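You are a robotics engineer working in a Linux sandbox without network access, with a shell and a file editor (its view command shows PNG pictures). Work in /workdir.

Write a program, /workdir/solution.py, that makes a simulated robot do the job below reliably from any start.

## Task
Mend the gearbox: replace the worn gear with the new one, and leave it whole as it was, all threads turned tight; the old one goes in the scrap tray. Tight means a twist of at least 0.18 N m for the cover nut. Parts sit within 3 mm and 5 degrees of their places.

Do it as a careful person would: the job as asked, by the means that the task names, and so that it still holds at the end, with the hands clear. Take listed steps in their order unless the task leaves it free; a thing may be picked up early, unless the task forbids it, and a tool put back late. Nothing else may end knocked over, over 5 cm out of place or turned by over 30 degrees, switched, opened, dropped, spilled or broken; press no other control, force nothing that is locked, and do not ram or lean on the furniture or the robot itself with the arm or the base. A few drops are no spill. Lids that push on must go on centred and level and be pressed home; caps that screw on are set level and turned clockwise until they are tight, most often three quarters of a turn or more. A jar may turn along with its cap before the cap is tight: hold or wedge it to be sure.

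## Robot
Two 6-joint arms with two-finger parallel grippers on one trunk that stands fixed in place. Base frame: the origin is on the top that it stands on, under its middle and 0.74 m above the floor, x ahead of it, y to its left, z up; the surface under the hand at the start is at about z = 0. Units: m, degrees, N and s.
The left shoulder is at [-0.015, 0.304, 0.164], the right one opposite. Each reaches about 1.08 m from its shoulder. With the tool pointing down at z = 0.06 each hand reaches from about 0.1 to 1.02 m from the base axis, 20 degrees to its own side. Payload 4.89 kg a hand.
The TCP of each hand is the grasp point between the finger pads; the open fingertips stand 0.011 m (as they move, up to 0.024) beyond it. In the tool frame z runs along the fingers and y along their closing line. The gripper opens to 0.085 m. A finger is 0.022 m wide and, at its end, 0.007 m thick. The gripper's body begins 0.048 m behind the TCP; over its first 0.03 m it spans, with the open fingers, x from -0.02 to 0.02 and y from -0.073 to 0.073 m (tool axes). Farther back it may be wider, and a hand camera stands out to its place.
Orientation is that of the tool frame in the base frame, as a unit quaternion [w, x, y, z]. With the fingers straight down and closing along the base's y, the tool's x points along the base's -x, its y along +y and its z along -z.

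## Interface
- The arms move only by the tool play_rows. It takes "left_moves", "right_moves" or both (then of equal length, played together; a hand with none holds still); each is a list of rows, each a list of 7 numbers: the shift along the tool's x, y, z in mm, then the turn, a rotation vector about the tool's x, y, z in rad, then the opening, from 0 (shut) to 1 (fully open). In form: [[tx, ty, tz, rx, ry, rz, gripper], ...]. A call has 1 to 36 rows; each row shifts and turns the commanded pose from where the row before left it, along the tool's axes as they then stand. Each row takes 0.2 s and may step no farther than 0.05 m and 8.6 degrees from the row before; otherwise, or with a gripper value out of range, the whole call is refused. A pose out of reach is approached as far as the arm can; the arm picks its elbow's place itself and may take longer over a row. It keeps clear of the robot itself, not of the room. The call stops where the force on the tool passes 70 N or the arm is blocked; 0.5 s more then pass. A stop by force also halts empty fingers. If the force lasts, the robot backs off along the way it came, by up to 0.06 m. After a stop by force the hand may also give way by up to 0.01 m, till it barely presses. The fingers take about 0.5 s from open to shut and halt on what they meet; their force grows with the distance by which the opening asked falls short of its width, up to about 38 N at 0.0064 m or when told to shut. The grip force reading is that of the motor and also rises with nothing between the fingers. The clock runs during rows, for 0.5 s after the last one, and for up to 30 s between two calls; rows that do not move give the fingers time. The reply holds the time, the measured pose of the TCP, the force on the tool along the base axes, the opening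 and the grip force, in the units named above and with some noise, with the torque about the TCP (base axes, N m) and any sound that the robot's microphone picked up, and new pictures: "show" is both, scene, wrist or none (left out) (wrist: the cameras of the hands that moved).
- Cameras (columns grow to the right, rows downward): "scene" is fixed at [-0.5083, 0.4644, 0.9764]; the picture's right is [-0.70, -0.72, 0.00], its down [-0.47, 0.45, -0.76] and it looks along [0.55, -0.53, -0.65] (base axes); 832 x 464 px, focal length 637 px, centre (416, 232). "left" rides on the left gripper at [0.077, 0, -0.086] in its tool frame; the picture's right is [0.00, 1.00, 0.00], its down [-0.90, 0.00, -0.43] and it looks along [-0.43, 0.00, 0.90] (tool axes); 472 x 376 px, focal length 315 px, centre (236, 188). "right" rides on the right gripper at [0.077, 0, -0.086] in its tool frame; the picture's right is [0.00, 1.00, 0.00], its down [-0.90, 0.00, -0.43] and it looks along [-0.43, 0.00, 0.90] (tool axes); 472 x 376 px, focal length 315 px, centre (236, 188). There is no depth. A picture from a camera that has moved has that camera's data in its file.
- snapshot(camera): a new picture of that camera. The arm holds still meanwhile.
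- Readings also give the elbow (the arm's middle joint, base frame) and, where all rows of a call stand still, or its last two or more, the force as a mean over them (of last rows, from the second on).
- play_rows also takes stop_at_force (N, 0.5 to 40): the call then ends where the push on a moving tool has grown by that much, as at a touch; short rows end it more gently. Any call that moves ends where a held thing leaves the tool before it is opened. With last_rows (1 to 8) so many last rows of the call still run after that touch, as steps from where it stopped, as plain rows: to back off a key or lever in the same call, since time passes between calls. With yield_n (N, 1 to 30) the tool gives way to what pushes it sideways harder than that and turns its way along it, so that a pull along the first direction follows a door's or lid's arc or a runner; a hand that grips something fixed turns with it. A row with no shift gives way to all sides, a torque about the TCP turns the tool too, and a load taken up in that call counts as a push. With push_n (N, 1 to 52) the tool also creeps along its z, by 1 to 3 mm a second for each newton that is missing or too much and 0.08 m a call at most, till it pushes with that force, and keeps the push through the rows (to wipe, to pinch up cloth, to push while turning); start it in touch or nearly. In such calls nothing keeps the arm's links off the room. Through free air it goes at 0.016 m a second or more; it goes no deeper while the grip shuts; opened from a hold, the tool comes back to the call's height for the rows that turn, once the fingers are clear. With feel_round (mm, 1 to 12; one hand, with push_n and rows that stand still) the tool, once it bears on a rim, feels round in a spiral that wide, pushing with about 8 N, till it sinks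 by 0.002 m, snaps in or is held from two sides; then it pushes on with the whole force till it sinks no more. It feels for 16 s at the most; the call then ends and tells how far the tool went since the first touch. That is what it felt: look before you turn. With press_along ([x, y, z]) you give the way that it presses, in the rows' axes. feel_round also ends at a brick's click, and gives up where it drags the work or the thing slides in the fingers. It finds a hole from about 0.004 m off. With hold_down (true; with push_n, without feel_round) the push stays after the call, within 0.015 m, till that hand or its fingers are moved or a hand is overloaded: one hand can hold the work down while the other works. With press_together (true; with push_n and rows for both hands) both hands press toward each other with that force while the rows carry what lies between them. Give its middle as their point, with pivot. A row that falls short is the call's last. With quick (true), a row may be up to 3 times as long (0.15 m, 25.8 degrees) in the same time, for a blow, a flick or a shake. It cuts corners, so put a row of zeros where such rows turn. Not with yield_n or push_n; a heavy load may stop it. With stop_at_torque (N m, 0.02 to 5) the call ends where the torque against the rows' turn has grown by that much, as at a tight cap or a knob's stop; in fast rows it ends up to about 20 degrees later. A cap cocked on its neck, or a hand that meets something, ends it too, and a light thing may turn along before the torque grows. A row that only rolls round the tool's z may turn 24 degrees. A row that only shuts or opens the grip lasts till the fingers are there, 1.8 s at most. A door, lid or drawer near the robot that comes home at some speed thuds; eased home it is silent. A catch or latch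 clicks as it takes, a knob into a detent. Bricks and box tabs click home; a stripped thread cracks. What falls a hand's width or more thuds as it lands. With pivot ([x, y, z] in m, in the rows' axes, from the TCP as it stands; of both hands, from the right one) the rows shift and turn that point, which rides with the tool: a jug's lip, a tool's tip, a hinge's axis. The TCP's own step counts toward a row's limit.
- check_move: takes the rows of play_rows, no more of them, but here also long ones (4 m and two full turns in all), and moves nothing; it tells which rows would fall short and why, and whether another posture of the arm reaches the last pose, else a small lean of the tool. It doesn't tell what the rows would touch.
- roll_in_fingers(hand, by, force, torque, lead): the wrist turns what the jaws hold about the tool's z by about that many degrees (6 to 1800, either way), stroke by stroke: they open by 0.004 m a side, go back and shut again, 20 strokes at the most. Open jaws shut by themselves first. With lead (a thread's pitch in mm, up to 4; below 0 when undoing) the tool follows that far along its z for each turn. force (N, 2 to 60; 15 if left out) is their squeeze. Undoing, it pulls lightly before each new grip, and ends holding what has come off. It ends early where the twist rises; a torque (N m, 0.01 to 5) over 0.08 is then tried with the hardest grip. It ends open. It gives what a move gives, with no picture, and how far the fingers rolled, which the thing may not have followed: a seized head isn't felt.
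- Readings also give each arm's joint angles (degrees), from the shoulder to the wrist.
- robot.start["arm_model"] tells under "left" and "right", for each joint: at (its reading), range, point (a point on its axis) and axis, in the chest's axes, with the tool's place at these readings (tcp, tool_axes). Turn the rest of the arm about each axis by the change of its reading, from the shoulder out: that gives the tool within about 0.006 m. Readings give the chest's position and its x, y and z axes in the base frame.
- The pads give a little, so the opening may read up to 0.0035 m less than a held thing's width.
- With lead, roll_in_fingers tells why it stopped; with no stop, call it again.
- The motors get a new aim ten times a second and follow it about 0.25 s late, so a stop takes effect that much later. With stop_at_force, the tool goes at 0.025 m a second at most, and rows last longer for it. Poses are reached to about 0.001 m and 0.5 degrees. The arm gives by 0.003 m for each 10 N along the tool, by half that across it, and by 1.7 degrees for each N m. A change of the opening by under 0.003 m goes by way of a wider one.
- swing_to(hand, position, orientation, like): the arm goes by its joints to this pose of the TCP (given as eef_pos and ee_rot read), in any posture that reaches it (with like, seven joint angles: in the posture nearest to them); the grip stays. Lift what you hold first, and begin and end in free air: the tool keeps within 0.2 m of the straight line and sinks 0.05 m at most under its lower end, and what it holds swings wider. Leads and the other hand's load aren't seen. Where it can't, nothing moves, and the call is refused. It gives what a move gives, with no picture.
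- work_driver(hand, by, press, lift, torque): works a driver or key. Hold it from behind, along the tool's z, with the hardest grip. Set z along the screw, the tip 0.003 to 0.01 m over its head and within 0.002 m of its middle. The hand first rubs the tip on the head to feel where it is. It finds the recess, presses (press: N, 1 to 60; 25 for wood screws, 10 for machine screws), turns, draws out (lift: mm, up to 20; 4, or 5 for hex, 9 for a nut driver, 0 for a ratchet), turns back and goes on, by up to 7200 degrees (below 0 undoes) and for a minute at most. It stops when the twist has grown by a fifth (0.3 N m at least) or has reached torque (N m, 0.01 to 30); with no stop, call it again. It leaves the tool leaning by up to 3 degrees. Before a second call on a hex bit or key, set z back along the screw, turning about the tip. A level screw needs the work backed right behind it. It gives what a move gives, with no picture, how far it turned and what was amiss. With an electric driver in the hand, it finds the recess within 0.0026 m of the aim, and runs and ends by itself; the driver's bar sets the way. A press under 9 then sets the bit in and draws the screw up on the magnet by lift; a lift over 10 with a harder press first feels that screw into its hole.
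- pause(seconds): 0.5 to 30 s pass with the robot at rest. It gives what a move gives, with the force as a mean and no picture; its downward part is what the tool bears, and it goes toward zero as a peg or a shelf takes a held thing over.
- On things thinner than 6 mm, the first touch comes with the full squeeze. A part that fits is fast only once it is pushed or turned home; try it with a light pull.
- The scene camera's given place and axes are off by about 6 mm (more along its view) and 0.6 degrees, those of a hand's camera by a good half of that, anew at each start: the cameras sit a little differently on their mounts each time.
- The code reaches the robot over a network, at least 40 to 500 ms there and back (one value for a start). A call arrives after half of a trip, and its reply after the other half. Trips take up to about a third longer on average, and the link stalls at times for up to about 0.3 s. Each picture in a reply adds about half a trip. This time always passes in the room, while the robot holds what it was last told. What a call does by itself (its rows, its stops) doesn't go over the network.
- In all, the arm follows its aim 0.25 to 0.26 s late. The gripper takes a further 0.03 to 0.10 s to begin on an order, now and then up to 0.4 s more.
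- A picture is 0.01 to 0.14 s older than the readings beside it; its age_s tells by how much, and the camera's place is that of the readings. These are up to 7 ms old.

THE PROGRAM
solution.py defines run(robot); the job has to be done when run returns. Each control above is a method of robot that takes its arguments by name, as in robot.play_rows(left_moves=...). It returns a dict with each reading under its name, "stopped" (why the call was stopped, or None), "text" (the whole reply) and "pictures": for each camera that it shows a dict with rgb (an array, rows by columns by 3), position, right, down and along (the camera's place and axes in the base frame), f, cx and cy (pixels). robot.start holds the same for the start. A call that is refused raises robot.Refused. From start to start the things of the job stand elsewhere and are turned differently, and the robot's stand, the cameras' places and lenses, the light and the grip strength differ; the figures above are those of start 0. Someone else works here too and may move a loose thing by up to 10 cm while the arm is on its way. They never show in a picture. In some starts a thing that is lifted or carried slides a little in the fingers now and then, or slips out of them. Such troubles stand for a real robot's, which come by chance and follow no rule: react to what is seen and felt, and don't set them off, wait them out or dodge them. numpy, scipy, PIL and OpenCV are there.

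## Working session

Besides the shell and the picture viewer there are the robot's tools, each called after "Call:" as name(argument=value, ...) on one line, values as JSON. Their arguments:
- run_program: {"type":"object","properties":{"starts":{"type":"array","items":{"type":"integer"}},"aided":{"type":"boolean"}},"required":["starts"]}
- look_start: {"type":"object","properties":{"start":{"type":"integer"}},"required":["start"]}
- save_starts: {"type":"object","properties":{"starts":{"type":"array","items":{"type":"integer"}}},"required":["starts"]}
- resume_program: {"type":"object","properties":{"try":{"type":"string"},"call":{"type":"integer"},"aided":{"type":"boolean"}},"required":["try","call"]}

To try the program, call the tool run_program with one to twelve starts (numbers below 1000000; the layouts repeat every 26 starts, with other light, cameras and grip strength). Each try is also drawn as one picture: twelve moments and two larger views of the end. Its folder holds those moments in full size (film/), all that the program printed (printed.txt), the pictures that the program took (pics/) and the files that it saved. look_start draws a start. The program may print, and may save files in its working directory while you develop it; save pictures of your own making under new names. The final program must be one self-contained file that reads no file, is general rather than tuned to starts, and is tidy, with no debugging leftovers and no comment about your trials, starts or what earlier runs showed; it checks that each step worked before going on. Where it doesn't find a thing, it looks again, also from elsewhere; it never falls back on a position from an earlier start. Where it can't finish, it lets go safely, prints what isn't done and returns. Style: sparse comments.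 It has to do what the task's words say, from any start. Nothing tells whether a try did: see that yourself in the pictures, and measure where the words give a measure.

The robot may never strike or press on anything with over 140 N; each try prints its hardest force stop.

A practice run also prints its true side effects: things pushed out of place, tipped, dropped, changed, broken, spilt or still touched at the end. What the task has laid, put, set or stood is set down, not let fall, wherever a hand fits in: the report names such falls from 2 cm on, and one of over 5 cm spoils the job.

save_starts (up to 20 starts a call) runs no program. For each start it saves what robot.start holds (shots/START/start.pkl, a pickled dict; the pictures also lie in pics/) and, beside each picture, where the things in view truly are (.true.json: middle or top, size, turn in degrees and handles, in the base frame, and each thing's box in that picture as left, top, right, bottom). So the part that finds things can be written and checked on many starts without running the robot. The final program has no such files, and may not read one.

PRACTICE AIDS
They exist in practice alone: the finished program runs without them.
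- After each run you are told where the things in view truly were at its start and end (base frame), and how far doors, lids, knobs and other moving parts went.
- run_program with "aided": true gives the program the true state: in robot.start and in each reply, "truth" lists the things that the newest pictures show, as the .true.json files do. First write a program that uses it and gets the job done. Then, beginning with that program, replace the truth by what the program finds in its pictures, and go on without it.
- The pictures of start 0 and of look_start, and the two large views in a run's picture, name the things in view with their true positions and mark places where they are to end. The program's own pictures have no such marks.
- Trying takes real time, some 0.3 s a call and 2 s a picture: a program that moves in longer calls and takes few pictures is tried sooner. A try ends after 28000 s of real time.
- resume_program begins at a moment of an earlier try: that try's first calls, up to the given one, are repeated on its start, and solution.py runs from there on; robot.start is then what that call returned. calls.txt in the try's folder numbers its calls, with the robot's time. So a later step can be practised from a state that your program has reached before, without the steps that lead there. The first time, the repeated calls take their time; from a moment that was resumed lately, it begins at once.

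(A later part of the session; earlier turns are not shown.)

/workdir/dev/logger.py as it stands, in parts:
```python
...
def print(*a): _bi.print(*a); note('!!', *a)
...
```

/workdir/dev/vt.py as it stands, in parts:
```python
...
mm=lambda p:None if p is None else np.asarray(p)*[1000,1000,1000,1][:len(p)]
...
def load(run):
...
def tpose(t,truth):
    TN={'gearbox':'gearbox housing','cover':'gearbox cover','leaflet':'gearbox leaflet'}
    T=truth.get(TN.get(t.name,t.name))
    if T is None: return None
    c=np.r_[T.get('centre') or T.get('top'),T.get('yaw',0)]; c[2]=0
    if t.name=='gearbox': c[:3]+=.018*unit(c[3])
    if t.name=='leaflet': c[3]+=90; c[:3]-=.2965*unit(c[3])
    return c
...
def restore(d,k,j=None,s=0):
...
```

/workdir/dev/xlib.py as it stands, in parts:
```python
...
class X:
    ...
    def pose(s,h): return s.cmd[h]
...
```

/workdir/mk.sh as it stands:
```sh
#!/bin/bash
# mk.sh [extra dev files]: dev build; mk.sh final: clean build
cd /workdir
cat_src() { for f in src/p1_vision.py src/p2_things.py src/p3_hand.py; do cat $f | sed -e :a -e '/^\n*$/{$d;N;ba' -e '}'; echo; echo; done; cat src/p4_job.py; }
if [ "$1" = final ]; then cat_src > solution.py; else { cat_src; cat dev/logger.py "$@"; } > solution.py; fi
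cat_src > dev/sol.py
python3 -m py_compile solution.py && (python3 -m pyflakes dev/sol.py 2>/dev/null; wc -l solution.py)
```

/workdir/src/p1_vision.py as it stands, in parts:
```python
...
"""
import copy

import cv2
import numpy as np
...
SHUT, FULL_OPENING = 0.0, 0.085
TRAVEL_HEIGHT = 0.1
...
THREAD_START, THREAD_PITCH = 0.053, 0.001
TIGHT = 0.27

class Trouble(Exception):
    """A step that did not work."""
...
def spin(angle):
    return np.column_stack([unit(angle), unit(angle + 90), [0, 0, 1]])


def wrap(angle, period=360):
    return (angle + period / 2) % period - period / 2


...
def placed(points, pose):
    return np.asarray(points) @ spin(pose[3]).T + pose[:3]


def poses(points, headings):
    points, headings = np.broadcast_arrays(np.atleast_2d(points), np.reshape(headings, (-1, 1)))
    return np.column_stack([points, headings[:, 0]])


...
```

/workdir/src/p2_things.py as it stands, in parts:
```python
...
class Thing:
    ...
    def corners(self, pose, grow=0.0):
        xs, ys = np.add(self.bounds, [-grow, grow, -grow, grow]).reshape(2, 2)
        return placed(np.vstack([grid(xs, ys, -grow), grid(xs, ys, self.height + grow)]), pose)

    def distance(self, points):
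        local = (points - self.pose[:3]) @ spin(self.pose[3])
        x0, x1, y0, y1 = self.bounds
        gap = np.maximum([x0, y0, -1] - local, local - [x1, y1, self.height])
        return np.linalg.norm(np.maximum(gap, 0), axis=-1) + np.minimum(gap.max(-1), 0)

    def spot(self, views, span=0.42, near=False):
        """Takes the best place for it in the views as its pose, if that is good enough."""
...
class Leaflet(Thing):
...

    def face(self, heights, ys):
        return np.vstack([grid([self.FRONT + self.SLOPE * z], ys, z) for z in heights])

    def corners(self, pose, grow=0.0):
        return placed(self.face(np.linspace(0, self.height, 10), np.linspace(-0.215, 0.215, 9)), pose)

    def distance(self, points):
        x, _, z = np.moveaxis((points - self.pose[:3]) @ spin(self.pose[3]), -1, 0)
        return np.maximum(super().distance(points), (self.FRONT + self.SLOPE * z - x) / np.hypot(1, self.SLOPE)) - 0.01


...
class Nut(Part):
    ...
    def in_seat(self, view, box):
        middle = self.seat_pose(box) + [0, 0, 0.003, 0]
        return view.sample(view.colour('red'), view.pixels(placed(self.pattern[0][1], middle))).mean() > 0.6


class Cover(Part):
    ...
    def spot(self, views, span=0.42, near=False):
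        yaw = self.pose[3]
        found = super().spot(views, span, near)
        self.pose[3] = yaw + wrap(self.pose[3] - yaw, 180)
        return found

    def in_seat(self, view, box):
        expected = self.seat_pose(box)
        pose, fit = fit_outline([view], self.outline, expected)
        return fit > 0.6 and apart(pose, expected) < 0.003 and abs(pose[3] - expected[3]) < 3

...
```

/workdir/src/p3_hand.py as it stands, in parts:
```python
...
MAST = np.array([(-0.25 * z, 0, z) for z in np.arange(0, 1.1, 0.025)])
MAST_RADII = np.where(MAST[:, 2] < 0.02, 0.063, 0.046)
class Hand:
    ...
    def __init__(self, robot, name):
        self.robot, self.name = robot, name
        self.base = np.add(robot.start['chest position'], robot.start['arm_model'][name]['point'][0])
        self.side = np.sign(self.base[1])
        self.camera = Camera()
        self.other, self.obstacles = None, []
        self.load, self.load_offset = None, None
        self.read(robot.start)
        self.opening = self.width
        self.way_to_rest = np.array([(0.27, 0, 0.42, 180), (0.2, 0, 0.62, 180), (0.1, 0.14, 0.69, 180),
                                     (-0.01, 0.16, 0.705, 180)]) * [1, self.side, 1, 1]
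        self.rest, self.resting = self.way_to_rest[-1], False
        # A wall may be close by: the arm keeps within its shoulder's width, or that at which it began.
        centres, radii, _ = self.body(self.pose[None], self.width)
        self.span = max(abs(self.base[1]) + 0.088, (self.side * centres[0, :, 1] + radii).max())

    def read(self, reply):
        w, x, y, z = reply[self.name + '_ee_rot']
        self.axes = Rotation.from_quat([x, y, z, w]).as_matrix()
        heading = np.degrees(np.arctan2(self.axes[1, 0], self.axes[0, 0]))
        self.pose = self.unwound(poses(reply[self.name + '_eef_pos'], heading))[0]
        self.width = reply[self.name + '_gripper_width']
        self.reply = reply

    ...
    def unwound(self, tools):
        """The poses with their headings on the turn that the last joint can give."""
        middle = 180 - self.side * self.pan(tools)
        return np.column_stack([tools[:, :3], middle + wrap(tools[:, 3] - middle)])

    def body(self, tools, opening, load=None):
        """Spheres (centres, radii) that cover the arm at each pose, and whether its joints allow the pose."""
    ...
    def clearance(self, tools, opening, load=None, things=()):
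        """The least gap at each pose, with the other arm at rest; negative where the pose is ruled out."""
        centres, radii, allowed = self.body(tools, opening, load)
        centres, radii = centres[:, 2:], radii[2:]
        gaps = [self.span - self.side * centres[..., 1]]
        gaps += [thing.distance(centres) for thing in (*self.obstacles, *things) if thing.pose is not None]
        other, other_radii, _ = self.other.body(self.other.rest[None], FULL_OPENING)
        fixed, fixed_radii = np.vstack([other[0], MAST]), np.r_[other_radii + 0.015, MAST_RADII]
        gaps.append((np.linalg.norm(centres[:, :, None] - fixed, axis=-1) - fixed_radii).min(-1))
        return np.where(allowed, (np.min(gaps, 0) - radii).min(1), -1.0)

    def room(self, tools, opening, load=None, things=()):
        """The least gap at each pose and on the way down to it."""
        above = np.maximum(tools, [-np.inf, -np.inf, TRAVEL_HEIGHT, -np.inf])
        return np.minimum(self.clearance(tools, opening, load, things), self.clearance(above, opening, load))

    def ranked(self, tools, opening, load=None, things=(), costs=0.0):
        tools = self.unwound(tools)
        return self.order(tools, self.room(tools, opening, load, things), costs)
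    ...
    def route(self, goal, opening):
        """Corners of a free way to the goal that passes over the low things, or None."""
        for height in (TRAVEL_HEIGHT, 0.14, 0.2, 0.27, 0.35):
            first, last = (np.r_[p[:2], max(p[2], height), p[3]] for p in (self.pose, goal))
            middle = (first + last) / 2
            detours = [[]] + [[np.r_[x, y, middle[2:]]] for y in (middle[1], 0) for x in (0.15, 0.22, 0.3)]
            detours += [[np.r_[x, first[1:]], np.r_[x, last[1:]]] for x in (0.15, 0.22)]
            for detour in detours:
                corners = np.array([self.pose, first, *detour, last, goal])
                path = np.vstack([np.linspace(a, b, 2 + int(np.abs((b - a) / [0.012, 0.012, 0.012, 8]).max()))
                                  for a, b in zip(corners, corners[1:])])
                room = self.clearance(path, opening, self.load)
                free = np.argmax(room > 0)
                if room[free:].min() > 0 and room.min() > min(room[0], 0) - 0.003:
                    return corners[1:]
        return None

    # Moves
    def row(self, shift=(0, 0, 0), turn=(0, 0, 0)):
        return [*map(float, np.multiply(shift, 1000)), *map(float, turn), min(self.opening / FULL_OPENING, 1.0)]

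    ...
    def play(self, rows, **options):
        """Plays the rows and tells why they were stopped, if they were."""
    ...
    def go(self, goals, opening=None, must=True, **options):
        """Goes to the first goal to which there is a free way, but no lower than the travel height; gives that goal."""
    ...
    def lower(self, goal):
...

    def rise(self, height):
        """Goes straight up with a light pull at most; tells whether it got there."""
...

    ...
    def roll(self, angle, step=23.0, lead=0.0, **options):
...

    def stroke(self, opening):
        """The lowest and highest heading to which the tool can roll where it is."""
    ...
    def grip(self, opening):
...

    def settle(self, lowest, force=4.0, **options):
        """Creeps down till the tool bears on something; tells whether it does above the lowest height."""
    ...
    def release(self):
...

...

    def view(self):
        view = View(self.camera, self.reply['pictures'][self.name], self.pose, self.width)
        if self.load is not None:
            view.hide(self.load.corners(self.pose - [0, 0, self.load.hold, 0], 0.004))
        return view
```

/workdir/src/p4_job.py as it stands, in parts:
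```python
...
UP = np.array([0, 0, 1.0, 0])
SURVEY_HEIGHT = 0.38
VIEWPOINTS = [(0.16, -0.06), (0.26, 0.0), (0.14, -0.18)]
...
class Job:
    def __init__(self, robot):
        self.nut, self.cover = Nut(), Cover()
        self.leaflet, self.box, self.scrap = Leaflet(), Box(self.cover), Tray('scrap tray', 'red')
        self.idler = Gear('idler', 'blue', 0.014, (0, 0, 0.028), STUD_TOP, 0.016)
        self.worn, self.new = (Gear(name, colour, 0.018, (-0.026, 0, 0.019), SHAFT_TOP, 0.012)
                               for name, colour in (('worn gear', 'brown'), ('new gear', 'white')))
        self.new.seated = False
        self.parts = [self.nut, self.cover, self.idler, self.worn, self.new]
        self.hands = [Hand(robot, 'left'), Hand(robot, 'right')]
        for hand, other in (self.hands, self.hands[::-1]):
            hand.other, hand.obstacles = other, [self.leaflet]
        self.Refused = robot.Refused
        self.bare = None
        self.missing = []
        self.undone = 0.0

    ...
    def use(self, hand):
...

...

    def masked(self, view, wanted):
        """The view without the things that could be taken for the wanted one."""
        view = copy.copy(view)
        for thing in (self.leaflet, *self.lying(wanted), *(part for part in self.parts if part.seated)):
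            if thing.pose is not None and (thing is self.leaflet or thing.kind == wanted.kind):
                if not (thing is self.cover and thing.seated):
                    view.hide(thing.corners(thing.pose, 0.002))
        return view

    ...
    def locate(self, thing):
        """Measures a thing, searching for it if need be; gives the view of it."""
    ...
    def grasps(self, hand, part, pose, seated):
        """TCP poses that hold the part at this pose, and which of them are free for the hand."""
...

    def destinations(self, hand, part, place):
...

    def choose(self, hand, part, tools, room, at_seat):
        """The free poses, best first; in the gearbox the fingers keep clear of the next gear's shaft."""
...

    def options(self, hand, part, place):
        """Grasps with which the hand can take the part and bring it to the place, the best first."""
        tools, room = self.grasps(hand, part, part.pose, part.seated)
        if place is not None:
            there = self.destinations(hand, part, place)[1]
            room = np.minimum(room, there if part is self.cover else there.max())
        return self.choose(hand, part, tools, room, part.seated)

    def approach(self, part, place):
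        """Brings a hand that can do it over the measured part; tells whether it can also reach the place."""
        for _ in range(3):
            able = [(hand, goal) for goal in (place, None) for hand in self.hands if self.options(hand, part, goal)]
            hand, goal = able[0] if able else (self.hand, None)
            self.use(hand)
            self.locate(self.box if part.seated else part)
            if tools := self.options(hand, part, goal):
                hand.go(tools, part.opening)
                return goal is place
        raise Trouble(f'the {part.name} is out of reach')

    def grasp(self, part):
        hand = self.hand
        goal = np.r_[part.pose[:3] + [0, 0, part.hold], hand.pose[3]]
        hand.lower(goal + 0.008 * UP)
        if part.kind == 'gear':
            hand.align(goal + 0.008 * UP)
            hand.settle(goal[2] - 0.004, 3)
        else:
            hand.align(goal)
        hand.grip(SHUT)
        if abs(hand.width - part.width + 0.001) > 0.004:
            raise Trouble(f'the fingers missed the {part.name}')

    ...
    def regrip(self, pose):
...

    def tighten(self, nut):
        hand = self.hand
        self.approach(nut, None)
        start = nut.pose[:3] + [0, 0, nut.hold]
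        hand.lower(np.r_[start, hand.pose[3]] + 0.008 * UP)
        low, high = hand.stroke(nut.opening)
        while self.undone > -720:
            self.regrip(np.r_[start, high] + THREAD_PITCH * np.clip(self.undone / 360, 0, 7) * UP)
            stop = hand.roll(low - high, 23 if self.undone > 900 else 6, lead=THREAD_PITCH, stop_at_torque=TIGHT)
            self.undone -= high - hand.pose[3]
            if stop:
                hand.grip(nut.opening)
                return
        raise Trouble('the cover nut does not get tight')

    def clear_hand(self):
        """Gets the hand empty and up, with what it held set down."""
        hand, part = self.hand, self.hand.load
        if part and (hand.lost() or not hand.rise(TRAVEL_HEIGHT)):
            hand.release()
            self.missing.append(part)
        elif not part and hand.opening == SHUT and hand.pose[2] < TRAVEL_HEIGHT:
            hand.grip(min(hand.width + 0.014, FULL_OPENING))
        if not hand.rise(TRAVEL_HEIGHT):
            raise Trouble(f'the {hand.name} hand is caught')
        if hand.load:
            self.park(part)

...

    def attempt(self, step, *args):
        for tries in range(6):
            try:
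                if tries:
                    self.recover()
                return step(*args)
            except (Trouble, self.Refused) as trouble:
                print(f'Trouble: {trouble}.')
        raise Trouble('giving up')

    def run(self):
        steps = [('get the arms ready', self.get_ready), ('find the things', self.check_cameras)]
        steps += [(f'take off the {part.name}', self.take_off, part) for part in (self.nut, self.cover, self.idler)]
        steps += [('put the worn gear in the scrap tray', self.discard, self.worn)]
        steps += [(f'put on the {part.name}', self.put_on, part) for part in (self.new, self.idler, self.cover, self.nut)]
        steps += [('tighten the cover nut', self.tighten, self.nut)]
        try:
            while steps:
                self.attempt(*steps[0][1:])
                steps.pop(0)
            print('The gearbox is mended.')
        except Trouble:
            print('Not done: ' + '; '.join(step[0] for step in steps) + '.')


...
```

```bash
cd /workdir; grep -n -B6 -A4 "hardest at" runs/017_start27/trace.txt | cut -c1-260 | head -24; echo ------; grep -n -B14 -A12 "LEAN 225" runs/017_start54/trace.txt | cut -c1-260; grep "leaflet" runs/017_start54/trace.txt
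```

```text
225-  > measure new gear True [234.9 166.    0.    0. ] err [-0.1 -0. ] -54.0
226-   #172 323s l r7  [237.3 167.   98.3] az-44.4 t0.4 F [0.7, 0.7, 0.0] T -0.03 w26.5 
227-grasp new gear
228-   #173 326s l r3 stop_at=6 [234.6 166.   39.7] az-44.5 t0.1 F [-1.0, 0.8, -0.5] T 0.02 w26.0 
229-   #174 328s l r8 push_n=3 [234.3 166.3  32. ] az-44.5 t0.1 F [-0.02, -0.08, 0.2] T -0.01 w26.0 
230-   #175 330s l r3 push_n=3 [235.2 166.5  31.7] az-44.4 t0.0 F [-0.62, 0.36, 3.25] T 0.02 w26.3 
231:   #176 331s l r2  [234.9 166.7  32.5] az-44.5 t0.0 F [-1.05, 0.8, 6.19] T 0.0 w10.9 stops so far: 1, the hardest at 70 N | stopped in row 1 (left hand): the force on the tool passed its limit at 70 N (the readings are from after the s
232-lift new gear
233:   #177 332s l r1 stop_at=9 [235.6 167.4  42.5] az-44.4 t0.0 F [-0.3, -0.7, 0.1] T 0.03 w10.9 stops so far: 1, the hardest at 70 N
234-insert new gear
235-locate gearbox
236:   #179 337s l r21 show=wrist [184.5  67.3 140. ] az175.3 t0.3 F [0.0, -0.4, -0.1] T 0.03 w10.9 stops so far: 1, the hardest at 70 N
237-  > held new gear [ 0.5  0.3 -0. ] tilt 0 model [0.5 0. ]
238-    outline 0.79
239-  > measure gearbox True [136.5  81.9   0.  265.2] err [-0.2 -0.1] -0.8
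240:   #181 341s l r13  [139.  107.7  99.6] az-94.9 t0.5 F [-0.7, -0.1, -0.3] T 0.0 w10.9 stops so far: 1, the hardest at 70 N
241:   #182 343s l r1 stop_at=6 [139.  108.5  80.8] az-94.9 t0.1 F [1.0, 0.9, 0.2] T -0.02 w10.9 stops so far: 1, the hardest at 70 N
242:   #183 346s l r14 push_n=4.0,yield_n=1 [138.7 108.4  64.4] az-94.9 t0.1 F [-0.01, -0.45, -0.06] T 0.01 w10.9 stops so far: 1, the hardest at 70 N
243:   #184 350s l r14 push_n=4.0,yield_n=1 [138.7 108.6  51.2] az-94.9 t0.3 F [-0.16, -0.5, 1.15] T -0.03 w10.9 stops so far: 1, the hardest at 70 N
244:   #185 352s l r5 push_n=4.0,yield_n=1 [138.7 108.6  51.2] az-94.9 t0.2 F [-0.42, 0.4, 3.52] T 0.0 w10.9 stops so far: 1, the hardest at 70 N
245:   #186 353s l r2  [138.8 108.5  50.7] az-94.9 t0.2 F [-0.43, 0.76, 5.05] T -0.02 w26.0 stops so far: 1, the hardest at 70 N
246-locate gearbox
247:   #188 357s l r15 show=wrist [184.8  68.3 138. ] az175.3 t0.4 F [0.9, 0.6, 1.0] T 0.04 w85.2 stops so far: 1, the hardest at 70 N
248-    outline 0.78
------
294-    outline 1.00
295-  > measure gearbox True [170.6 -23.8   0.  260. ] err [-0.5 -1. ] -1.0
296-    teeth 0.93 [170.7 -23.9  36. ]
297-  > in_seat idler True
298-== STEP put_on cover after call 220 clock 372.4
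299-approach cover gearbox
300-use right
301-locate cover
302-   #222 377s r r18 show=wrist [302.6 313.1 107.2] az-59.8 t0.5 F [0.6, 0.0, 0.0] T 0.0 w85.5 
303-    outline 1.00
304-  > measure cover True [330.  261.3   0.  209.1] err [-0.  -0.7] -0.9
305-   #224 380s r r13  [329.7 261.4 100.3] az28.8 t0.3 F [0.2, 0.3, 0.6] T -0.03 w70.1 
306-grasp cover
307-   #225 383s r r4 stop_at=6 [332.2 267.1  63.4] az29.0 t1.5 F [0.7, 0.5, 0.0] T 0.02 w70.1 the right forearm leant on something, up to 70 N | hardest press of base, trunk or arm so far: 70 N | stops so far: 1 | stopped in row 4 (right hand):
308:!! LEAN 225 the right forearm leant on something, up to 70 N | hardest press of base, trunk or arm so far: 70 N | stops so far: 1 | 
309-!! Trouble: something is in the way of the right hand.
310-recover
311-   #226 385s r r2 stop_at=9 [330.  266.4  98.3] az28.9 t0.3 F [-0.2, 0.5, -0.5] T -0.04 w70.1 hardest press of base, trunk or arm so far: 70 N | stops so far: 1
312-approach cover gearbox
313-use right
314-locate cover
315-   #228 389s r r14 show=wrist [302.3 312.3 108.7] az-60.8 t0.4 F [0.4, 0.6, 0.4] T 0.0 w85.3 hardest press of base, trunk or arm so far: 70 N | stops so far: 1
316-    outline 1.00
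317-  > measure cover True [330.1 261.4   0.  209.1] err [ 0.1 -0.6] -0.9
318-   #230 392s r r13  [331.6 262.2 100.4] az28.8 t0.2 F [-0.9, 0.3, -0.3] T 0.0 w70.6 hardest press of base, trunk or arm so far: 70 N | stops so far: 1
319-grasp cover
320-   #231 396s r r4 stop_at=6 [329.9 260.9  30.8] az28.8 t0.1 F [-0.8, 0.2, -0.2] T 0.01 w70.6 hardest press of base, trunk or arm so far: 70 N | stops so far: 1
  > spot leaflet True [134. -80.   0.   9.] err [ 3.  17.6] -3.0
  > spot leaflet True [130. -84.   0.   9.] err [-1.  13.6] -3.0
```

```bash
cd /workdir; cut -c1-200 runs/017_start33/trace.txt | sed -n '/^insert cover nut/,$p' | grep -v " r1  \[" | head -90; grep -h "held" runs/017*/trace.txt
```

```text
insert cover nut
locate gearbox
   #257 423s r r6 show=wrist [177.8  49.1 138.8] az-163.0 t0.3 F [0.2, -0.1, 0.1] T -0.02 w25.1 
  > held cover nut [ 0.8 -0.1 -0.8] tilt 1 model [0.2 0. ]
    outline 1.00
  > measure gearbox True [124.4  23.6   0.  107.2] err [-0.3  0.4] 0.2
   #259 428s r r20  [125.2  22.4 100.2] az-14.8 t0.3 F [0.0, 0.1, 0.1] T 0.03 w25.1 
   #260 428s r r1 stop_at=6 [124.5  24.4  91.5] az-14.9 t0.3 F [0.4, -0.7, 0.0] T -0.03 w25.1 
   #262 432s r r13 push_n=4.0,yield_n=1 [124.   23.2  80.4] az-14.9 t0.4 F [0.64, 0.14, 1.71] T -0.01 w25.1 
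   #263 434s r r5 push_n=4.0,yield_n=1 [124.   23.2  80.4] az-14.9 t0.3 F [-0.26, -0.63, 3.88] T 0.05 w25.1 
start_thread
   #264 437s r r12 push_n=5 [124.2  23.3  79.5] az85.1 t0.4 F [0.1, -1.4, 6.1] T 0.02 w25.1 
   #265 439s r r4  [124.2  23.2  79.5] az85.2 t0.2 F [3.66, 1.05, 0.35] T 0.01 w25.1 
   #266 440s r r4  [124.   23.1  79.6] az85.2 t0.2 F [3.37, 1.41, -2.19] T 0.02 w25.1 
   #267 442s r r2  [124.2  23.2  79.4] az85.1 t0.2 F [0.13, 0.06, 0.02] T -0.03 w40.0 
locate gearbox
   #269 446s r r17 show=wrist [177.2  51.3 142.6] az-162.5 t0.5 F [0.1, 0.1, -0.6] T 0.03 w85.4 
    outline 1.00
  > measure gearbox True [124.4  23.5   0.  107.1] err [-0.4  0.3] 0.1
  > in_seat cover nut True
== STEP tighten cover nut after call 269 clock 445.6
approach cover nut 
use right
locate gearbox
   #271 447s r r2 show=wrist [177.5  50.5 140.2] az-163.1 t0.3 F [0.9, 0.8, 0.9] T 0.01 w85.4 
    outline 1.00
  > measure gearbox True [124.3  23.6   0.  107.1] err [-0.5  0.4] 0.1
   #273 448s r r3  [123.8  23.3 101.2] az-164.9 t0.5 F [0.0, -0.1, 0.0] T 0.05 w39.6 
   #274 450s r r1 stop_at=6 [124.7  23.   80. ] az-164.9 t0.1 F [0.8, 0.9, -0.4] T 0.01 w39.6 
   #275 451s r r2  [124.7  23.   80.2] az-164.9 t0.1 F [-0.08, 0.11, -0.01] T 0.01 w39.6 
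   #276 453s r r10  [124.3  24.   80.9] az45.4 t0.5 F [0.3, 0.4, 0.2] T -0.02 w39.6 
   #277 454s r r2  [124.4  23.9  81. ] az45.2 t0.5 F [0.47, -0.39, 0.39] T 0.01 w24.9 
   #278 458s r r14 stop_at=0.08 [124.4  23.7  80.1] az84.8 t0.3 F [0.0, 0.3, 3.0] T 0.01 w24.2 
   #279 459s r r2  [124.1  23.6  79.2] az85.2 t0.3 F [-0.1, -0.03, 0.66] T 0.02 w39.9 
   #280 462s r r14  [124.2  23.7  79.2] az45.3 t0.3 F [0.1, 0.0, -0.6] T 0.01 w39.9 
   #281 464s r r2  [124.2  23.6  79.4] az45.2 t0.3 F [-0.07, -0.14, 0.72] T 0.0 w23.9 
   #282 467s r r14 stop_at=0.08 [124.3  23.9  78.5] az84.9 t0.5 F [1.4, -4.3, 3.9] T 0.01 w23.9 
   #283 468s r r2  [124.3  23.9  78.4] az84.7 t0.5 F [-0.15, -0.43, 0.12] T -0.04 w39.8 
   #284 472s r r14  [124.2  23.3  77.9] az45.6 t0.3 F [-0.1, -0.1, 0.1] T -0.02 w39.8 
   #285 473s r r2  [124.   23.3  78. ] az45.2 t0.3 F [-0.44, 0.09, 0.22] T 0.01 w23.6 
   #286 476s r r14 stop_at=0.08 [124.5  23.2  76.8] az84.9 t0.3 F [-3.0, -0.8, 1.0] T 0.02 w23.6 
   #287 478s r r2  [125.4  23.7  76.7] az85.4 t0.3 F [-0.7, -0.12, 0.1] T -0.01 w39.7 
   #288 481s r r14  [124.8  23.2  75.9] az44.9 t0.3 F [0.3, 0.7, 0.4] T 0.04 w39.7 
   #293 485s r r2  [124.3  23.2  77.3] az44.9 t0.2 F [1.38, -1.06, 0.8] T -0.01 w23.6 
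   #294 488s r r14 stop_at=0.08 [124.1  23.1  76.2] az84.8 t0.4 F [1.8, 0.0, 2.9] T -0.01 w23.6 
   #295 490s r r2  [123.7  23.1  75.2] az84.8 t0.4 F [0.77, 0.05, 0.72] T 0.03 w39.5 
   #296 493s r r14  [125.1  23.3  74.8] az45.3 t0.2 F [0.9, -0.5, 0.3] T 0.04 w39.5 
   #301 497s r r2  [123.9  22.9  76.5] az45.2 t0.2 F [-0.94, 0.1, 0.62] T 0.0 w23.8 
   #302 505s r r36 stop_at=0.08 [124.6  23.3  75.9] az-168.8 t0.4 F [1.6, 4.5, -0.3] T -0.02 w23.8 
   #303 509s r r18 stop_at=0.08 [123.9  22.8  75.7] az84.7 t0.3 F [-0.4, 0.2, -0.2] T 0.02 w23.8 
   #304 510s r r2  [124.   22.8  75.7] az84.7 t0.3 F [-0.12, -0.08, -0.26] T -0.03 w39.5 
   #305 514s r r14  [123.6  22.3  75.9] az45.3 t0.4 F [0.5, 0.0, -0.3] T 0.0 w39.5 
   #307 515s r r2  [124.2  23.6  75.4] az45.1 t0.3 F [0.12, -1.0, 1.02] T 0.03 w23.6 
   #308 523s r r36 stop_at=0.08 [123.9  23.5  74.8] az-168.8 t0.3 F [-1.1, -6.5, 1.5] T 0.04 w23.6 
   #309 528s r r18 stop_at=0.08 [124.3  23.7  74.5] az90.2 t0.2 F [-0.8, -1.1, 1.0] T -0.06 w23.6 stopped in row 18 (right hand): the torque grew by the amount asked; the commanded pose is now the mea
   #310 529s r r2  [124.3  23.7  74.5] az90.2 t0.2 F [-0.29, 0.01, -0.01] T 0.0 w39.5 
!! The gearbox is mended.
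   #311 530s r r2  [124.3  23.7  74.5] az90.2 t0.2 F [0.07, -0.21, 0.0] T 0.06 w39.5 
   #312 533s r r14  [124.2  23.9  74.2] az45.4 t0.1 F [-0.7, -0.4, -1.0] T -0.02 w39.5 
   #313 534s r r2  [124.5  23.7  74.2] az45.4 t0.3 F [0.81, -0.71, 0.27] T 0.03 w23.8 
   #314 535s r r3  [124.5  23.7  74.2] az41.5 t0.3 F [0.39, 0.04, 0.19] T 0.08 w23.8 
   #315 536s r r3  [124.5  23.7  74.2] az37.3 t0.2 F [0.18, 0.13, 0.65] T 0.05 w23.8 
   #316 538s r r3  [124.5  23.7  74.2] az33.4 t0.3 F [0.14, -0.06, 0.74] T 0.13 w23.8 
   #317 539s r r3  [124.5  23.7  74.2] az29.3 t0.3 F [0.16, -0.04, 0.61] T 0.02 w23.8 
   #318 540s r r3  [124.5  23.6  74.2] az25.5 t0.2 F [0.54, 0.63, 0.23] T 0.12 w23.8 
   #319 541s r r3  [124.6  23.6  74.2] az21.7 t0.2 F [0.49, 0.28, -0.15] T 0.24 w23.8 
   #320 542s r r3  [124.6  23.6  74.2] az17.5 t0.2 F [0.68, -0.26, -0.19] T 0.23 w23.8 
   #321 543s r r3  [124.6  23.6  74.2] az13.8 t0.2 F [-0.06, -0.73, 0.23] T 0.29 w23.8 
   #322 544s r r3  [124.5  23.5  74.2] az9.6 t0.2 F [3.09, 0.87, 0.2] T 0.37 w24.1 
   #323 546s r r3  [124.5  23.5  74.2] az6.0 t0.3 F [1.66, -1.87, 0.78] T 0.36 w24.1 
   #324 547s r r3  [124.5  23.4  74.1] az2.1 t0.3 F [0.38, -0.44, 0.79] T 0.42 w24.1 
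   #325 548s r r3  [124.4  23.4  74.1] az-2.1 t0.3 F [0.33, -0.26, 0.81] T 0.51 w24.1 
   #326 549s r r3  [124.4  23.3  74.1] az-6.1 t0.3 F [0.48, -0.62, 0.1] T 0.37 w24.1 
   #327 550s r r3  [124.4  23.2  74.1] az-10.0 t0.3 F [0.1, -0.61, 0.16] T 0.44 w24.7 
   #328 552s r r3  [124.2  23.2  74.1] az-13.9 t0.3 F [0.06, -0.27, 0.55] T 0.38 w24.7 
   #329 553s r r3  [124.   23.1  73.9] az-18.2 t0.3 F [0.0, -0.26, 0.23] T 0.34 w25.1 
   #330 554s r r3  [123.9  23.2  74. ] az-22.4 t0.2 F [-0.21, 0.88, -0.39] T 0.24 w25.1 
   #331 555s r r3  [123.9  23.2  74. ] az-26.2 t0.2 F [-0.26, 0.34, -0.03] T 0.25 w25.9 
   #332 556s r r3  [123.8  23.2  74.1] az-30.3 t0.2 F [-0.11, 0.56, -0.17] T 0.16 w25.9 
   #333 557s r r3  [123.5  23.5  74.2] az-34.6 t0.4 F [-1.39, -1.83, -0.41] T 0.13 w25.9 
   #334 558s r r3  [124.2  23.1  74.2] az-38.6 t0.4 F [-1.55, -2.8, 0.01] T 0.04 w25.1 
   #335 560s r r3  [124.1  23.2  74.3] az-42.5 t0.5 F [-2.38, -4.8, -0.17] T 0.05 w24.7 
   #336 561s r r3  [124.5  22.7  74.3] az-47.0 t0.2 F [-2.73, -5.62, 1.01] T -0.07 w24.4 
   #337 562s r r3  [124.3  23.1  74.4] az-50.4 t0.6 F [-2.9, -4.26, -0.27] T 0.08 w23.5 
   #338 563s r r3  [124.8  23.2  74.5] az-54.1 t0.3 F [-2.19, -2.84, 0.88] T 0.36 w24.1 
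   #339 564s r r3  [124.8  23.3  74.5] az-58.2 t0.3 F [-0.12, -0.42, 0.22] T 0.43 w24.2 
   #340 565s r r3  [124.9  23.   74.5] az-62.0 t0.3 F [-0.85, 2.58, 0.2] T 0.3 w24.8 
   #341 566s r r3  [124.9  23.   74.4] az-66.1 t0.3 F [0.32, -0.11, 0.39] T 0.31 w25.6 
   #342 568s r r3  [124.7  23.4  74.3] az-70.3 t0.4 F [1.2, -2.3, 0.8] T 0.4 w25.6 
   #343 569s r r3  [124.4  24.   74.3] az-74.2 t0.2 F [3.37, 1.59, 0.33] T 0.36 w25.6 
  > held worn gear [-0.1  0.3 -0.6] tilt 0 model [-0.5  0. ]
  > held new gear [ 0.5  0.3 -0. ] tilt 0 model [0.5 0. ]
  > held idler [-0.1 -0.2 -0.1] tilt 0 model [0.4 0. ]
  > held cover [ 0.6  0.  -0.4] tilt 0 model [-0.  0.]
  > held cover nut [ 0.2  0.  -1.5] tilt 1 model [-0.1  0. ]
  > held worn gear [ 0.7  0.4 -0.8] tilt 0 model [-0.1  0. ]
  > held new gear [ 0.2 -0.  -0.4] tilt 0 model [0.7 0. ]
  > held idler [-0.5 -0.3 -0.6] tilt 0 model [-0.5  0. ]
  > held cover [0.4 0.4 0.4] tilt 0 model [0.5 0. ]
  > held cover nut [ 0.8 -0.1 -0.8] tilt 1 model [0.2 0. ]
  > held worn gear [ 0.7 -0.2 -0.2] tilt 0 model [0.1 0. ]
  > held new gear [-1.1 -0.1 -0.5] tilt 0 model [0.3 0. ]
  > held idler [-0.7 -0.2 -0.3] tilt 0 model [0.2 0. ]
  > held cover [-0.1  0.3 -0.7] tilt 0 model [-0.3  0. ]
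  > held cover nut [-0.5  0.3  0.6] tilt 1 model [0. 0.]
  > held worn gear [ 1.5 -0.2  0.1] tilt 0 model [0.5 0. ]
  > held new gear [-0.3  0.3 -0.4] tilt 1 model [0.8 0. ]
  > held idler [-1.  -0.4 -0.3] tilt 0 model [0. 0.]
   #216 366s r r2 push_n=6,feel_ro=4 [170.9 -23.2  60.3] az80.2 t0.6 F [0.26, 0.08, 2.39] T 0.02 w16.0 the right tool went since the first touch: [0.0005, 0.001, -0.029] | stopped in row 2 (right hand): it sank and bears again, or is held from two sides
  > held cover [-0.6 -0.5 -1.8] tilt 0 model [-0.3  0. ]
  > held cover nut [-0.5 -0.5 -1.5] tilt 1 model [0.2 0. ]
```

View /workdir/runs/017_start54/film.png

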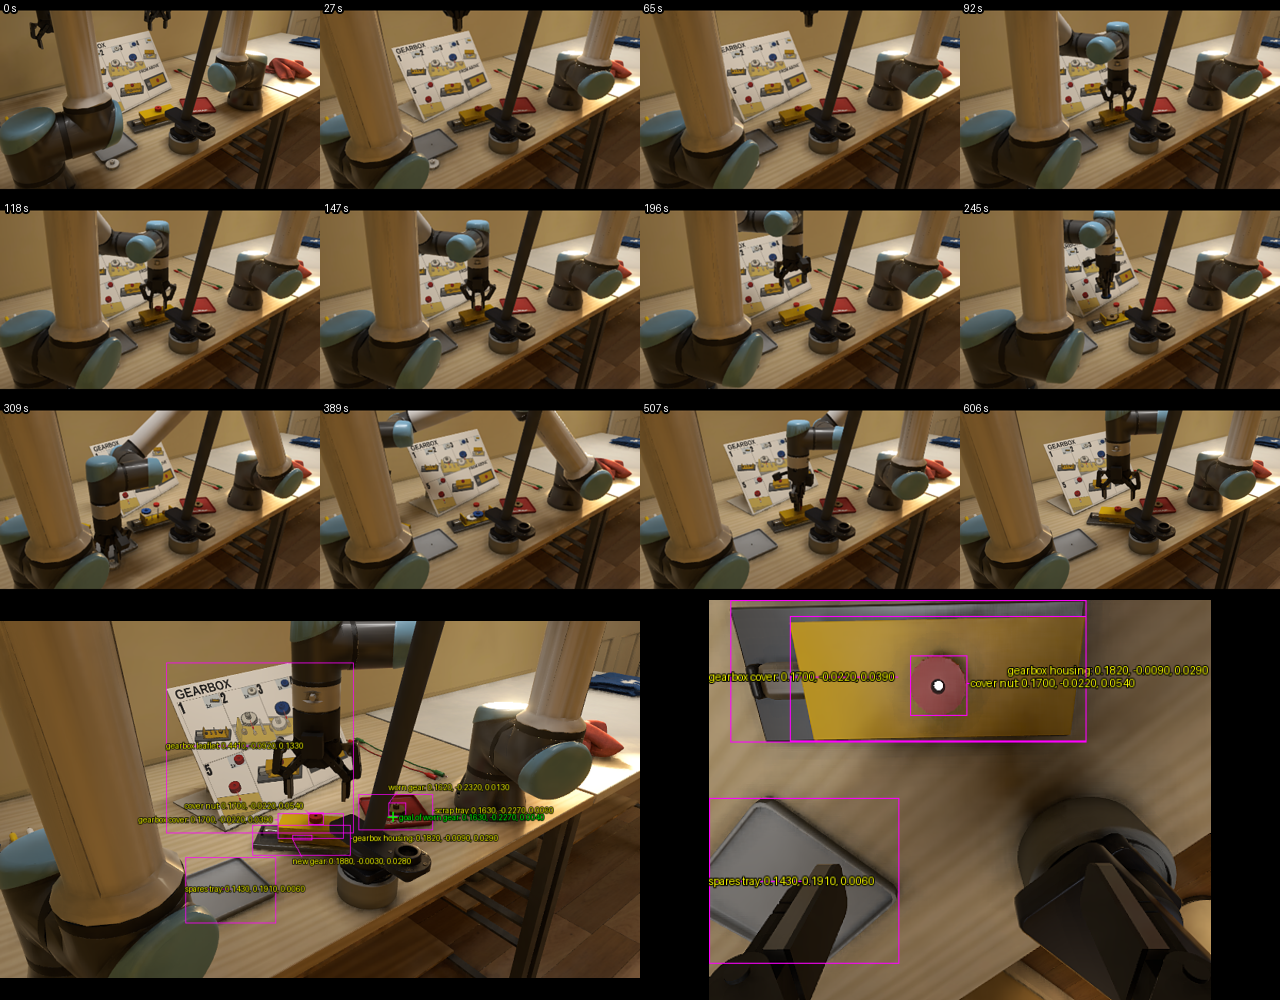

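```bash
cd /workdir/dev; python3 - <<'EOF'
from vt import *
d,V=load('017_start54')
for v in V:
    for t in v.e['truth'] or []:
        if 'leaflet' in t['name']: print(v.n,v.e['hand'][0],t['centre'],t['yaw'],t['tilt'],end=' | ')
EOF
cd ..; echo; cut -c1-170 runs/017_start54/trace.txt | sed -n '/STEP take_off cover after/,/^grasp new/p' | grep -v " r1  \[\|match\|outline\|teeth\|push_n"; ls runs/017_start54/film
```

```text
7 r [0.421, -0.036, 0.133] -78.0 0 | 9 r [0.421, -0.036, 0.133] -78.0 0 | 11 r [0.421, -0.036, 0.133] -78.0 0 | 13 r [0.421, -0.036, 0.133] -78.0 0 | 15 r [0.421, -0.036, 0.133] -78.0 0 | 17 r [0.421, -0.036, 0.133] -78.0 0 | 19 r [0.421, -0.036, 0.133] -78.0 0 | 21 r [0.421, -0.036, 0.133] -78.0 0 | 27 l [0.421, -0.036, 0.133] -78.0 0 | 29 l [0.421, -0.036, 0.133] -78.0 0 | 31 l [0.421, -0.036, 0.133] -78.0 0 | 33 l [0.421, -0.036, 0.133] -78.0 0 | 35 l [0.421, -0.036, 0.133] -78.0 0 | 37 l [0.421, -0.036, 0.133] -78.0 0 | 39 l [0.421, -0.036, 0.133] -78.0 0 | 41 l [0.421, -0.036, 0.133] -78.0 0 | 43 l [0.421, -0.036, 0.133] -78.0 0 | 110 l [0.421, -0.036, 0.133] -78.0 0 | 127 l [0.424, -0.099, 0.133] -73.0 0 | 144 l [0.424, -0.099, 0.133] -73.0 0 | 155 l [0.424, -0.099, 0.133] -73.0 0 | 163 l [0.424, -0.099, 0.133] -73.0 0 | 165 l [0.424, -0.099, 0.133] -73.0 0 | 167 l [0.424, -0.099, 0.133] -73.0 0 | 173 r [0.424, -0.099, 0.133] -73.0 0 | 183 r [0.424, -0.099, 0.133] -73.0 0 | 194 r [0.424, -0.099, 0.133] -73.0 0 | 196 r [0.424, -0.099, 0.133] -73.0 0 | 198 r [0.424, -0.099, 0.133] -73.0 0 | 211 r [0.424, -0.099, 0.133] -73.0 0 | 220 r [0.424, -0.099, 0.133] -73.0 0 | 222 r [0.424, -0.099, 0.133] -73.0 0 | 228 r [0.431, -0.097, 0.133] -77.0 0 | 236 r [0.441, -0.092, 0.133] -80.0 0 | 249 r [0.441, -0.092, 0.133] -80.0 0 | 251 r [0.441, -0.092, 0.133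] -80.0 0 | 259 r [0.441, -0.092, 0.133] -80.0 0 | 274 r [0.441, -0.092, 0.133] -80.0 0 | 276 r [0.441, -0.092, 0.133] -80.0 0 | 361 r [0.441, -0.092, 0.133] -80.0 0 | 363 r [0.441, -0.092, 0.133] -80.0 0 | 
== STEP take_off cover after call 108 clock 192.4
approach cover 
use left
locate gearbox
   #110 196s l r16 show=wrist [227.8 -42.8 139.6] az170.9 t0.3 F [-0.5, 0.7, -0.5] T -0.03 w85.2 
  > measure gearbox True [170.9 -22.9   0.  261.3] err [-0.2 -0.1] 0.3
   #112 200s l r13  [171.7 -22.1 100.6] az81.2 t0.4 F [0.2, 0.9, 0.0] T -0.01 w70.5 
grasp cover
   #113 202s l r2 stop_at=6 [171.  -21.5  63.4] az81.4 t0.2 F [0.2, 0.5, -0.7] T 0.04 w70.5 
   #118 206s l r2  [171.1 -22.7  55.7] az80.9 t0.2 F [-0.1, -0.19, 0.17] T -0.02 w56.0 
lift cover
   #119 208s l r1 stop_at=9 [168.9 -23.2  74.4] az81.1 t0.3 F [0.5, -0.5, 0.2] T -0.01 w56.0 
park cover
set_down cover 
   #121 214s l r13  [332.2 259.   97.7] az30.0 t0.1 F [-0.1, -0.1, -1.4] T -0.01 w56.0 
   #122 217s l r4 stop_at=6 [329.4 261.9  36.6] az30.0 t0.1 F [-0.3, 0.0, 0.2] T 0.0 w56.0 
   #125 223s l r2  [329.8 261.9  23.8] az30.1 t0.1 F [0.03, 0.26, 0.17] T 0.02 w70.2 
== STEP take_off idler after call 125 clock 223.3
approach idler 
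use left
locate gearbox
   #127 227s l r13 show=wrist [120.9 -24.8 139.9] az-8.9 t0.2 F [-0.7, 0.2, 0.3] T -0.02 w85.3 
  > measure gearbox True [171.1 -23.6   0.  261. ] err [-0.1 -0.8] 0.0
   #129 230s l r13  [170.9 -22.9  99.8] az81.2 t0.2 F [0.4, -0.8, 0.6] T -0.03 w26.6 
grasp idler
   #130 232s l r2 stop_at=6 [170.4 -25.1  69.5] az81.2 t0.6 F [-0.1, -0.9, 0.6] T 0.0 w26.6 
   #135 238s l r2  [171.3 -23.6  60.2] az81.2 t0.1 F [-0.79, 0.99, 5.55] T -0.01 w16.0 
lift idler
   #136 240s l r2 stop_at=9 [172.3 -23.7  93.2] az81.2 t0.1 F [0.4, -0.2, 0.9] T -0.01 w16.0 
park idler
set_down idler 
   #138 245s l r9  [259.5 -31.3 100.5] az30.0 t0.2 F [0.9, 0.1, 0.2] T 0.01 w16.0 
   #139 248s l r3 stop_at=6 [258.7 -28.3  43.9] az30.1 t0.2 F [0.1, -0.1, -0.1] T 0.0 w16.0 
   #142 255s l r2  [258.3 -28.1  32. ] az30.1 t0.2 F [-0.18, 0.04, 0.24] T -0.01 w25.5 
== STEP discard worn gear after call 142 clock 254.7
approach worn gear scrap tray
use left
locate gearbox
   #144 257s l r8 show=wrist [120.7 -24.7 138.1] az-9.1 t0.0 F [0.2, -0.1, 0.5] T 0.0 w84.9 
  > measure gearbox True [171.2 -23.4   0.  261.2] err [-0.  -0.6] 0.2
   #146 261s l r13  [174.9   2.4 100.5] az81.1 t0.3 F [0.5, -0.5, 0.0] T -0.02 w25.8 
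grasp worn gear
   #147 263s l r3 stop_at=6 [175.3   0.8  60.4] az81.0 t0.2 F [-0.7, 0.4, 0.4] T -0.03 w25.8 
   #152 269s l r2  [175.5   1.7  51.1] az80.9 t0.2 F [-1.36, 0.88, 6.37] T -0.02 w11.1 
lift worn gear
   #153 271s l r2 stop_at=9 [174.7   3.9  74.7] az80.9 t0.2 F [0.2, 1.0, 0.5] T 0.03 w11.1 
locate scrap tray
   #155 274s l r10 show=wrist [ 164.4 -228.4  138.9] az75.0 t0.2 F [0.1, 0.4, 0.0] T 0.0 w11.1 
  > held worn gear [ 1.5 -0.2  0.1] tilt 0 model [0.5 0. ]
  > spot scrap tray True [ 162. -230.    0.   63.] err [-1. -3.] -178.0
  > measure scrap tray True [ 162. -230.    0.   63.] err [-1. -3.] -178.0
set_down worn gear 
   #157 275s l r3  [ 161.6 -229.3  100.7] az75.2 t0.3 F [0.3, 0.0, -0.1] T 0.01 w11.1 
   #158 278s l r3 stop_at=6 [ 162.7 -232.1   47.1] az75.2 t0.3 F [0.3, -0.3, -0.1] T 0.02 w11.1 
   #161 284s l r2  [ 163.  -232.7   36. ] az75.0 t0.1 F [0.1, -0.09, 1.77] T -0.01 w26.0 
locate scrap tray
   #163 285s l r4 show=wrist [ 162.9 -230.1  140.4] az75.0 t0.1 F [-0.3, 0.0, 0.2] T -0.03 w85.3 
  > spot scrap tray True [ 162. -228.    0.   63.] err [-1. -1.] -178.0
  > measure scrap tray True [ 162. -228.    0.   63.] err [-1. -1.] -178.0
locate worn gear
   #165 286s l r3 show=wrist [ 149.3 -286.8   99. ] az75.0 t0.2 F [0.2, 0.1, -0.6] T 0.03 w85.3 
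  > measure worn gear True [ 162.  -231.7    0.     0. ] err [-0.   0.3] 105.0
   #167 288s l r3 show=wrist [ 146.4 -286.4   99.1] az75.0 t0.3 F [1.0, 0.0, -0.6] T -0.01 w85.3 
  > measure worn gear True [ 162.1 -231.6    0.     0. ] err [0.1 0.4] 105.0
== STEP put_on new gear after call 167 clock 287.9
approach new gear gearbox
use right
   #169 292s l r16  [268.5   0.1 422. ] az179.7 t0.2 F [0.6, -0.1, -0.2] T 0.02 w85.3 
   #170 295s l r13  [ -9.5 155.9 705.2] az-179.9 t0.3 F [0.1, 0.1, -0.1] T 0.01 w85.3 
locate new gear
   #171 298s r r13  [267.9   0.6 416.8] az-179.9 t0.6 F [1.1, 0.0, 0.1] T -0.01 w85.4 
   #173 301s r r11 show=wrist [114.8 230.8 101.1] az-179.9 t0.4 F [-1.0, 0.3, 0.2] T 0.01 w85.4 
  > measure new gear True [ 56.  233.6   0.    0. ] err [-1.1 -0.4] -166.0
   #175 303s r r3  [ 53.2 235.  102. ] az179.7 t0.4 F [0.7, -0.3, 0.2] T 0.01 w26.0 
grasp new gear
00_0s.png
01_27s.png
02_65s.png
03_92s.png
04_118s.png
05_147s.png
06_196s.png
07_245s.png
08_309s.png
09_389s.png
10_507s.png
11_606s.png
```

```bash
cd /workdir; grep -h -o "sound.*\|crack.*\|click.*\|thud.*" runs/017*/trace.txt runs/016*/trace.txt | cut -c1-80 | sort | uniq -c; python3 - <<'EOF'
def sub(s,a,b):
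    assert a in s, a
    return s.replace(a,b)
def between(s,a,b,new):
    i=s.index(a); k=s.index(b,i) if b else len(s)
    return s[:i]+new+s[k:]
p='src/p3_hand.py'; s=open(p).read()
s=sub(s,"        self.other, self.obstacles = None, []","        self.other = self.leaflet = None")
s=between(s,"        gaps = [self.span - self.side","    def room(",'''        other, other_radii, _ = self.other.body(self.other.rest[None], FULL_OPENING)
        fixed, fixed_radii = np.vstack([other[0], MAST]), np.r_[other_radii + 0.015, MAST_RADII]
        gaps = [self.span - self.side * centres[..., 1], *(thing.distance(centres) for thing in things),
                (np.linalg.norm(centres[:, :, None] - fixed, axis=-1) - fixed_radii).min(-1)]
        room = (np.min(gaps, 0) - radii).min(1)
        if self.leaflet.pose is not None:
            # The leaflet may be moved at any time, so a gap to it counts for less.
            gap = (self.leaflet.distance(centres) - radii).min(1)
            room = np.min([room, gap, gap / 4], 0)
        return np.where(allowed, room, -1.0)

''')
s=sub(s,'''        """Corners of a free way to the goal that passes over the low things, or None."""
''','''        """Corners of a free way to the goal that passes over the low things, or None."""
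        narrow = None
''')
s=sub(s,'''                    return corners[1:]
        return None
''','''                    if room.min() > min(room[0], room[-1], 0.01) - 0.002:
                        return corners[1:]
                    narrow = corners[1:] if narrow is None else narrow
        return narrow
''')
s=sub(s,'''    def view(self):''','''    def twist(self):
        """The torque against a clockwise turn, as a mean of a few readings."""
        readings = [self.reply[self.name + '_ft_torque'][2]]
        for _ in range(3):
            self.play([self.row()])
            readings.append(self.reply[self.name + '_ft_torque'][2])
        return np.mean(readings)

    def view(self):''')
open(p,'w').write(s)

p='src/p4_job.py'; s=open(p).read()
s=sub(s,"hand.other, hand.obstacles = other, [self.leaflet]","hand.other, hand.leaflet = other, self.leaflet")
s=sub(s,'''    def masked(self''','''    def glance(self):
        """Looks whether the leaflet still stands where it did."""
        if self.leaflet.pose is not None:
            hand, (x, y) = self.hand, VIEWPOINTS[0]
            tools = poses([x, hand.side * y, SURVEY_HEIGHT], self.leaflet.pose[3] + np.array([180, 160, 200]))
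            if hand.go(hand.unwound(tools), SHUT, must=False, show='wrist') is not None:
                self.leaflet.spot([hand.view()], 0.2, near=True)

    def masked(self''')
s=between(s,"    def options(self","    def grasp(self",'''    def options(self, hand, part, place):
        """The hand's grasps of the part, and how much room each leaves here and at the place."""
        tools, room = self.grasps(hand, part, part.pose, part.seated)
        if place is not None:
            there = self.destinations(hand, part, place)[1]
            room = np.minimum(room, there if part is self.cover else there.max())
        return tools, room

    def approach(self, part, place):
        """Brings the better placed hand over the measured part; tells whether it can also reach the place."""
        self.glance()
        for _ in range(3):
            for goal in (place, None):
                own, other = (min(self.options(hand, part, goal)[1].max(), 0.012) for hand in self.hands)
                if max(own, other) > 0:
                    break
            if other > 0 and (own <= 0 or other > own + 0.004):
                self.use(self.hand.other)
            self.locate(self.box if part.seated else part)
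            if tools := self.choose(self.hand, part, *self.options(self.hand, part, goal), part.seated):
                self.hand.go(tools, part.opening)
                return goal is place
        raise Trouble(f'the {part.name} is out of reach')

''')
s=sub(s,'''            hand.settle(goal[2] - 0.004, 3)
''','''            hand.settle(goal[2] - 0.004, 3)
            hand.play([hand.row((0, 0, -0.0018))])
''')
s=between(s,"    def tighten","    def clear_hand",'''    def tighten(self, nut):
        """Runs the nut down, then draws it up in small steps while pressing on the gearbox to keep it still."""
        hand = self.hand
        self.approach(nut, None)
        start = nut.pose[:3] + [0, 0, nut.hold + 0.001]
        hand.lower(np.r_[start, hand.pose[3]] + 0.008 * UP)
        low, high = hand.stroke(nut.opening)
        twist = 0.0
        while twist < TIGHT and self.undone > -1080:
            self.regrip(np.r_[start, high] + THREAD_PITCH * np.clip(self.undone / 360, 0, 7) * UP)
            if hand.roll(low + 60 - high, 23 if self.undone > 900 else 8, lead=THREAD_PITCH, stop_at_torque=0.12):
                for _ in range(14):
                    hand.roll(-4, push_n=14)
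                    twist = hand.twist()
                    if twist >= TIGHT:
                        break
            self.undone -= high - hand.pose[3]
        hand.play([hand.row((0, 0, -0.004))])
        hand.grip(nut.opening)
        if twist < TIGHT or self.undone > 900:
            raise Trouble('the cover nut does not draw the cover down')
        view = self.locate(self.box)
        if not (nut.in_seat(view, self.box) and self.cover.in_seat(view, self.box)):
            raise Trouble('the gearbox is not whole')
        print(f'The cover nut is tight at {twist:.2f} N m.')

''')
s=sub(s,'''            print('Not done: ' + '; '.join(step[0] for step in steps) + '.')
''','''            self.let_go()
            print('Not done: ' + '; '.join(step[0] for step in steps) + '.')
''')
s=sub(s,'''    def attempt(self''','''    def let_go(self):
        hand = self.hand
        with suppress(Trouble, self.Refused):
            self.clear_hand()
        with suppress(Trouble, self.Refused):
            if hand.load:
                hand.settle(hand.load.hold - 0.008)
                hand.release()
                hand.rise(TRAVEL_HEIGHT)

    def attempt(self''')
open(p,'w').write(s)
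p='src/p1_vision.py'; s=open(p).read()
s=sub(s,"import copy\n","import copy\nfrom contextlib import suppress\n")
s=sub(s,"TIGHT = 0.27","TIGHT = 0.26")
open(p,'w').write(s)
p='src/p2_things.py'; s=open(p).read()
s=sub(s,'''    def face(self''','''    def spot(self, views, span=0.2, near=False):
        return super().spot(views, span, near)

    def face(self''') if False else s
open(p,'w').write(s)
EOF
./mk.sh; cd dev; cat > t21.py <<'EOF'
from vt import *
import vt
m0=match
def m1(*a):
    r=m0(*a); m1.s=r[0]; return r
vt.match=m1
for run in ('017_start27','017_start46','017_start33','017_start54'):
    d,V=load(run); j=restore(d,2); P0=j.leaflet.pose.copy()
    for v in V[:12]:
        if v.e['tool'][2]>.3 and abs(wrap(v.heading-P0[3]-180))<30:
            j.leaflet.pose=P0+[.05,-.05,0,9]; t=time.time(); ok=j.leaflet.spot([v],.2,near=True)
            T=tpose(j.leaflet,{t['name']:t for t in v.e['truth']}); e=placed([.2,0,0],j.leaflet.pose)-placed([.2,0,0],T)
            print(run,v.n,ok,'%.2f'%m1.s,mm(e@spin(T[3]))[:2],wrap(j.leaflet.pose[3]-T[3]),'%.1fs'%(time.time()-t))
EOF
python3 t21.py
```

```text
1300 solution.pyTraceback (most recent call last):
  File "/workdir/dev/t21.py", line 8, in <module>
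    d,V=load(run); j=restore(d,2); P0=j.leaflet.pose.copy()
                     ~~~~~~~^^^^^
  File "/workdir/dev/vt.py", line 50, in restore
    j=Job(types.SimpleNamespace(start=d['start'])); st=d['states'][k][3]
  File "<string>", line 792, in __init__
AttributeError: 'types.SimpleNamespace' object has no attribute 'Refused'
```

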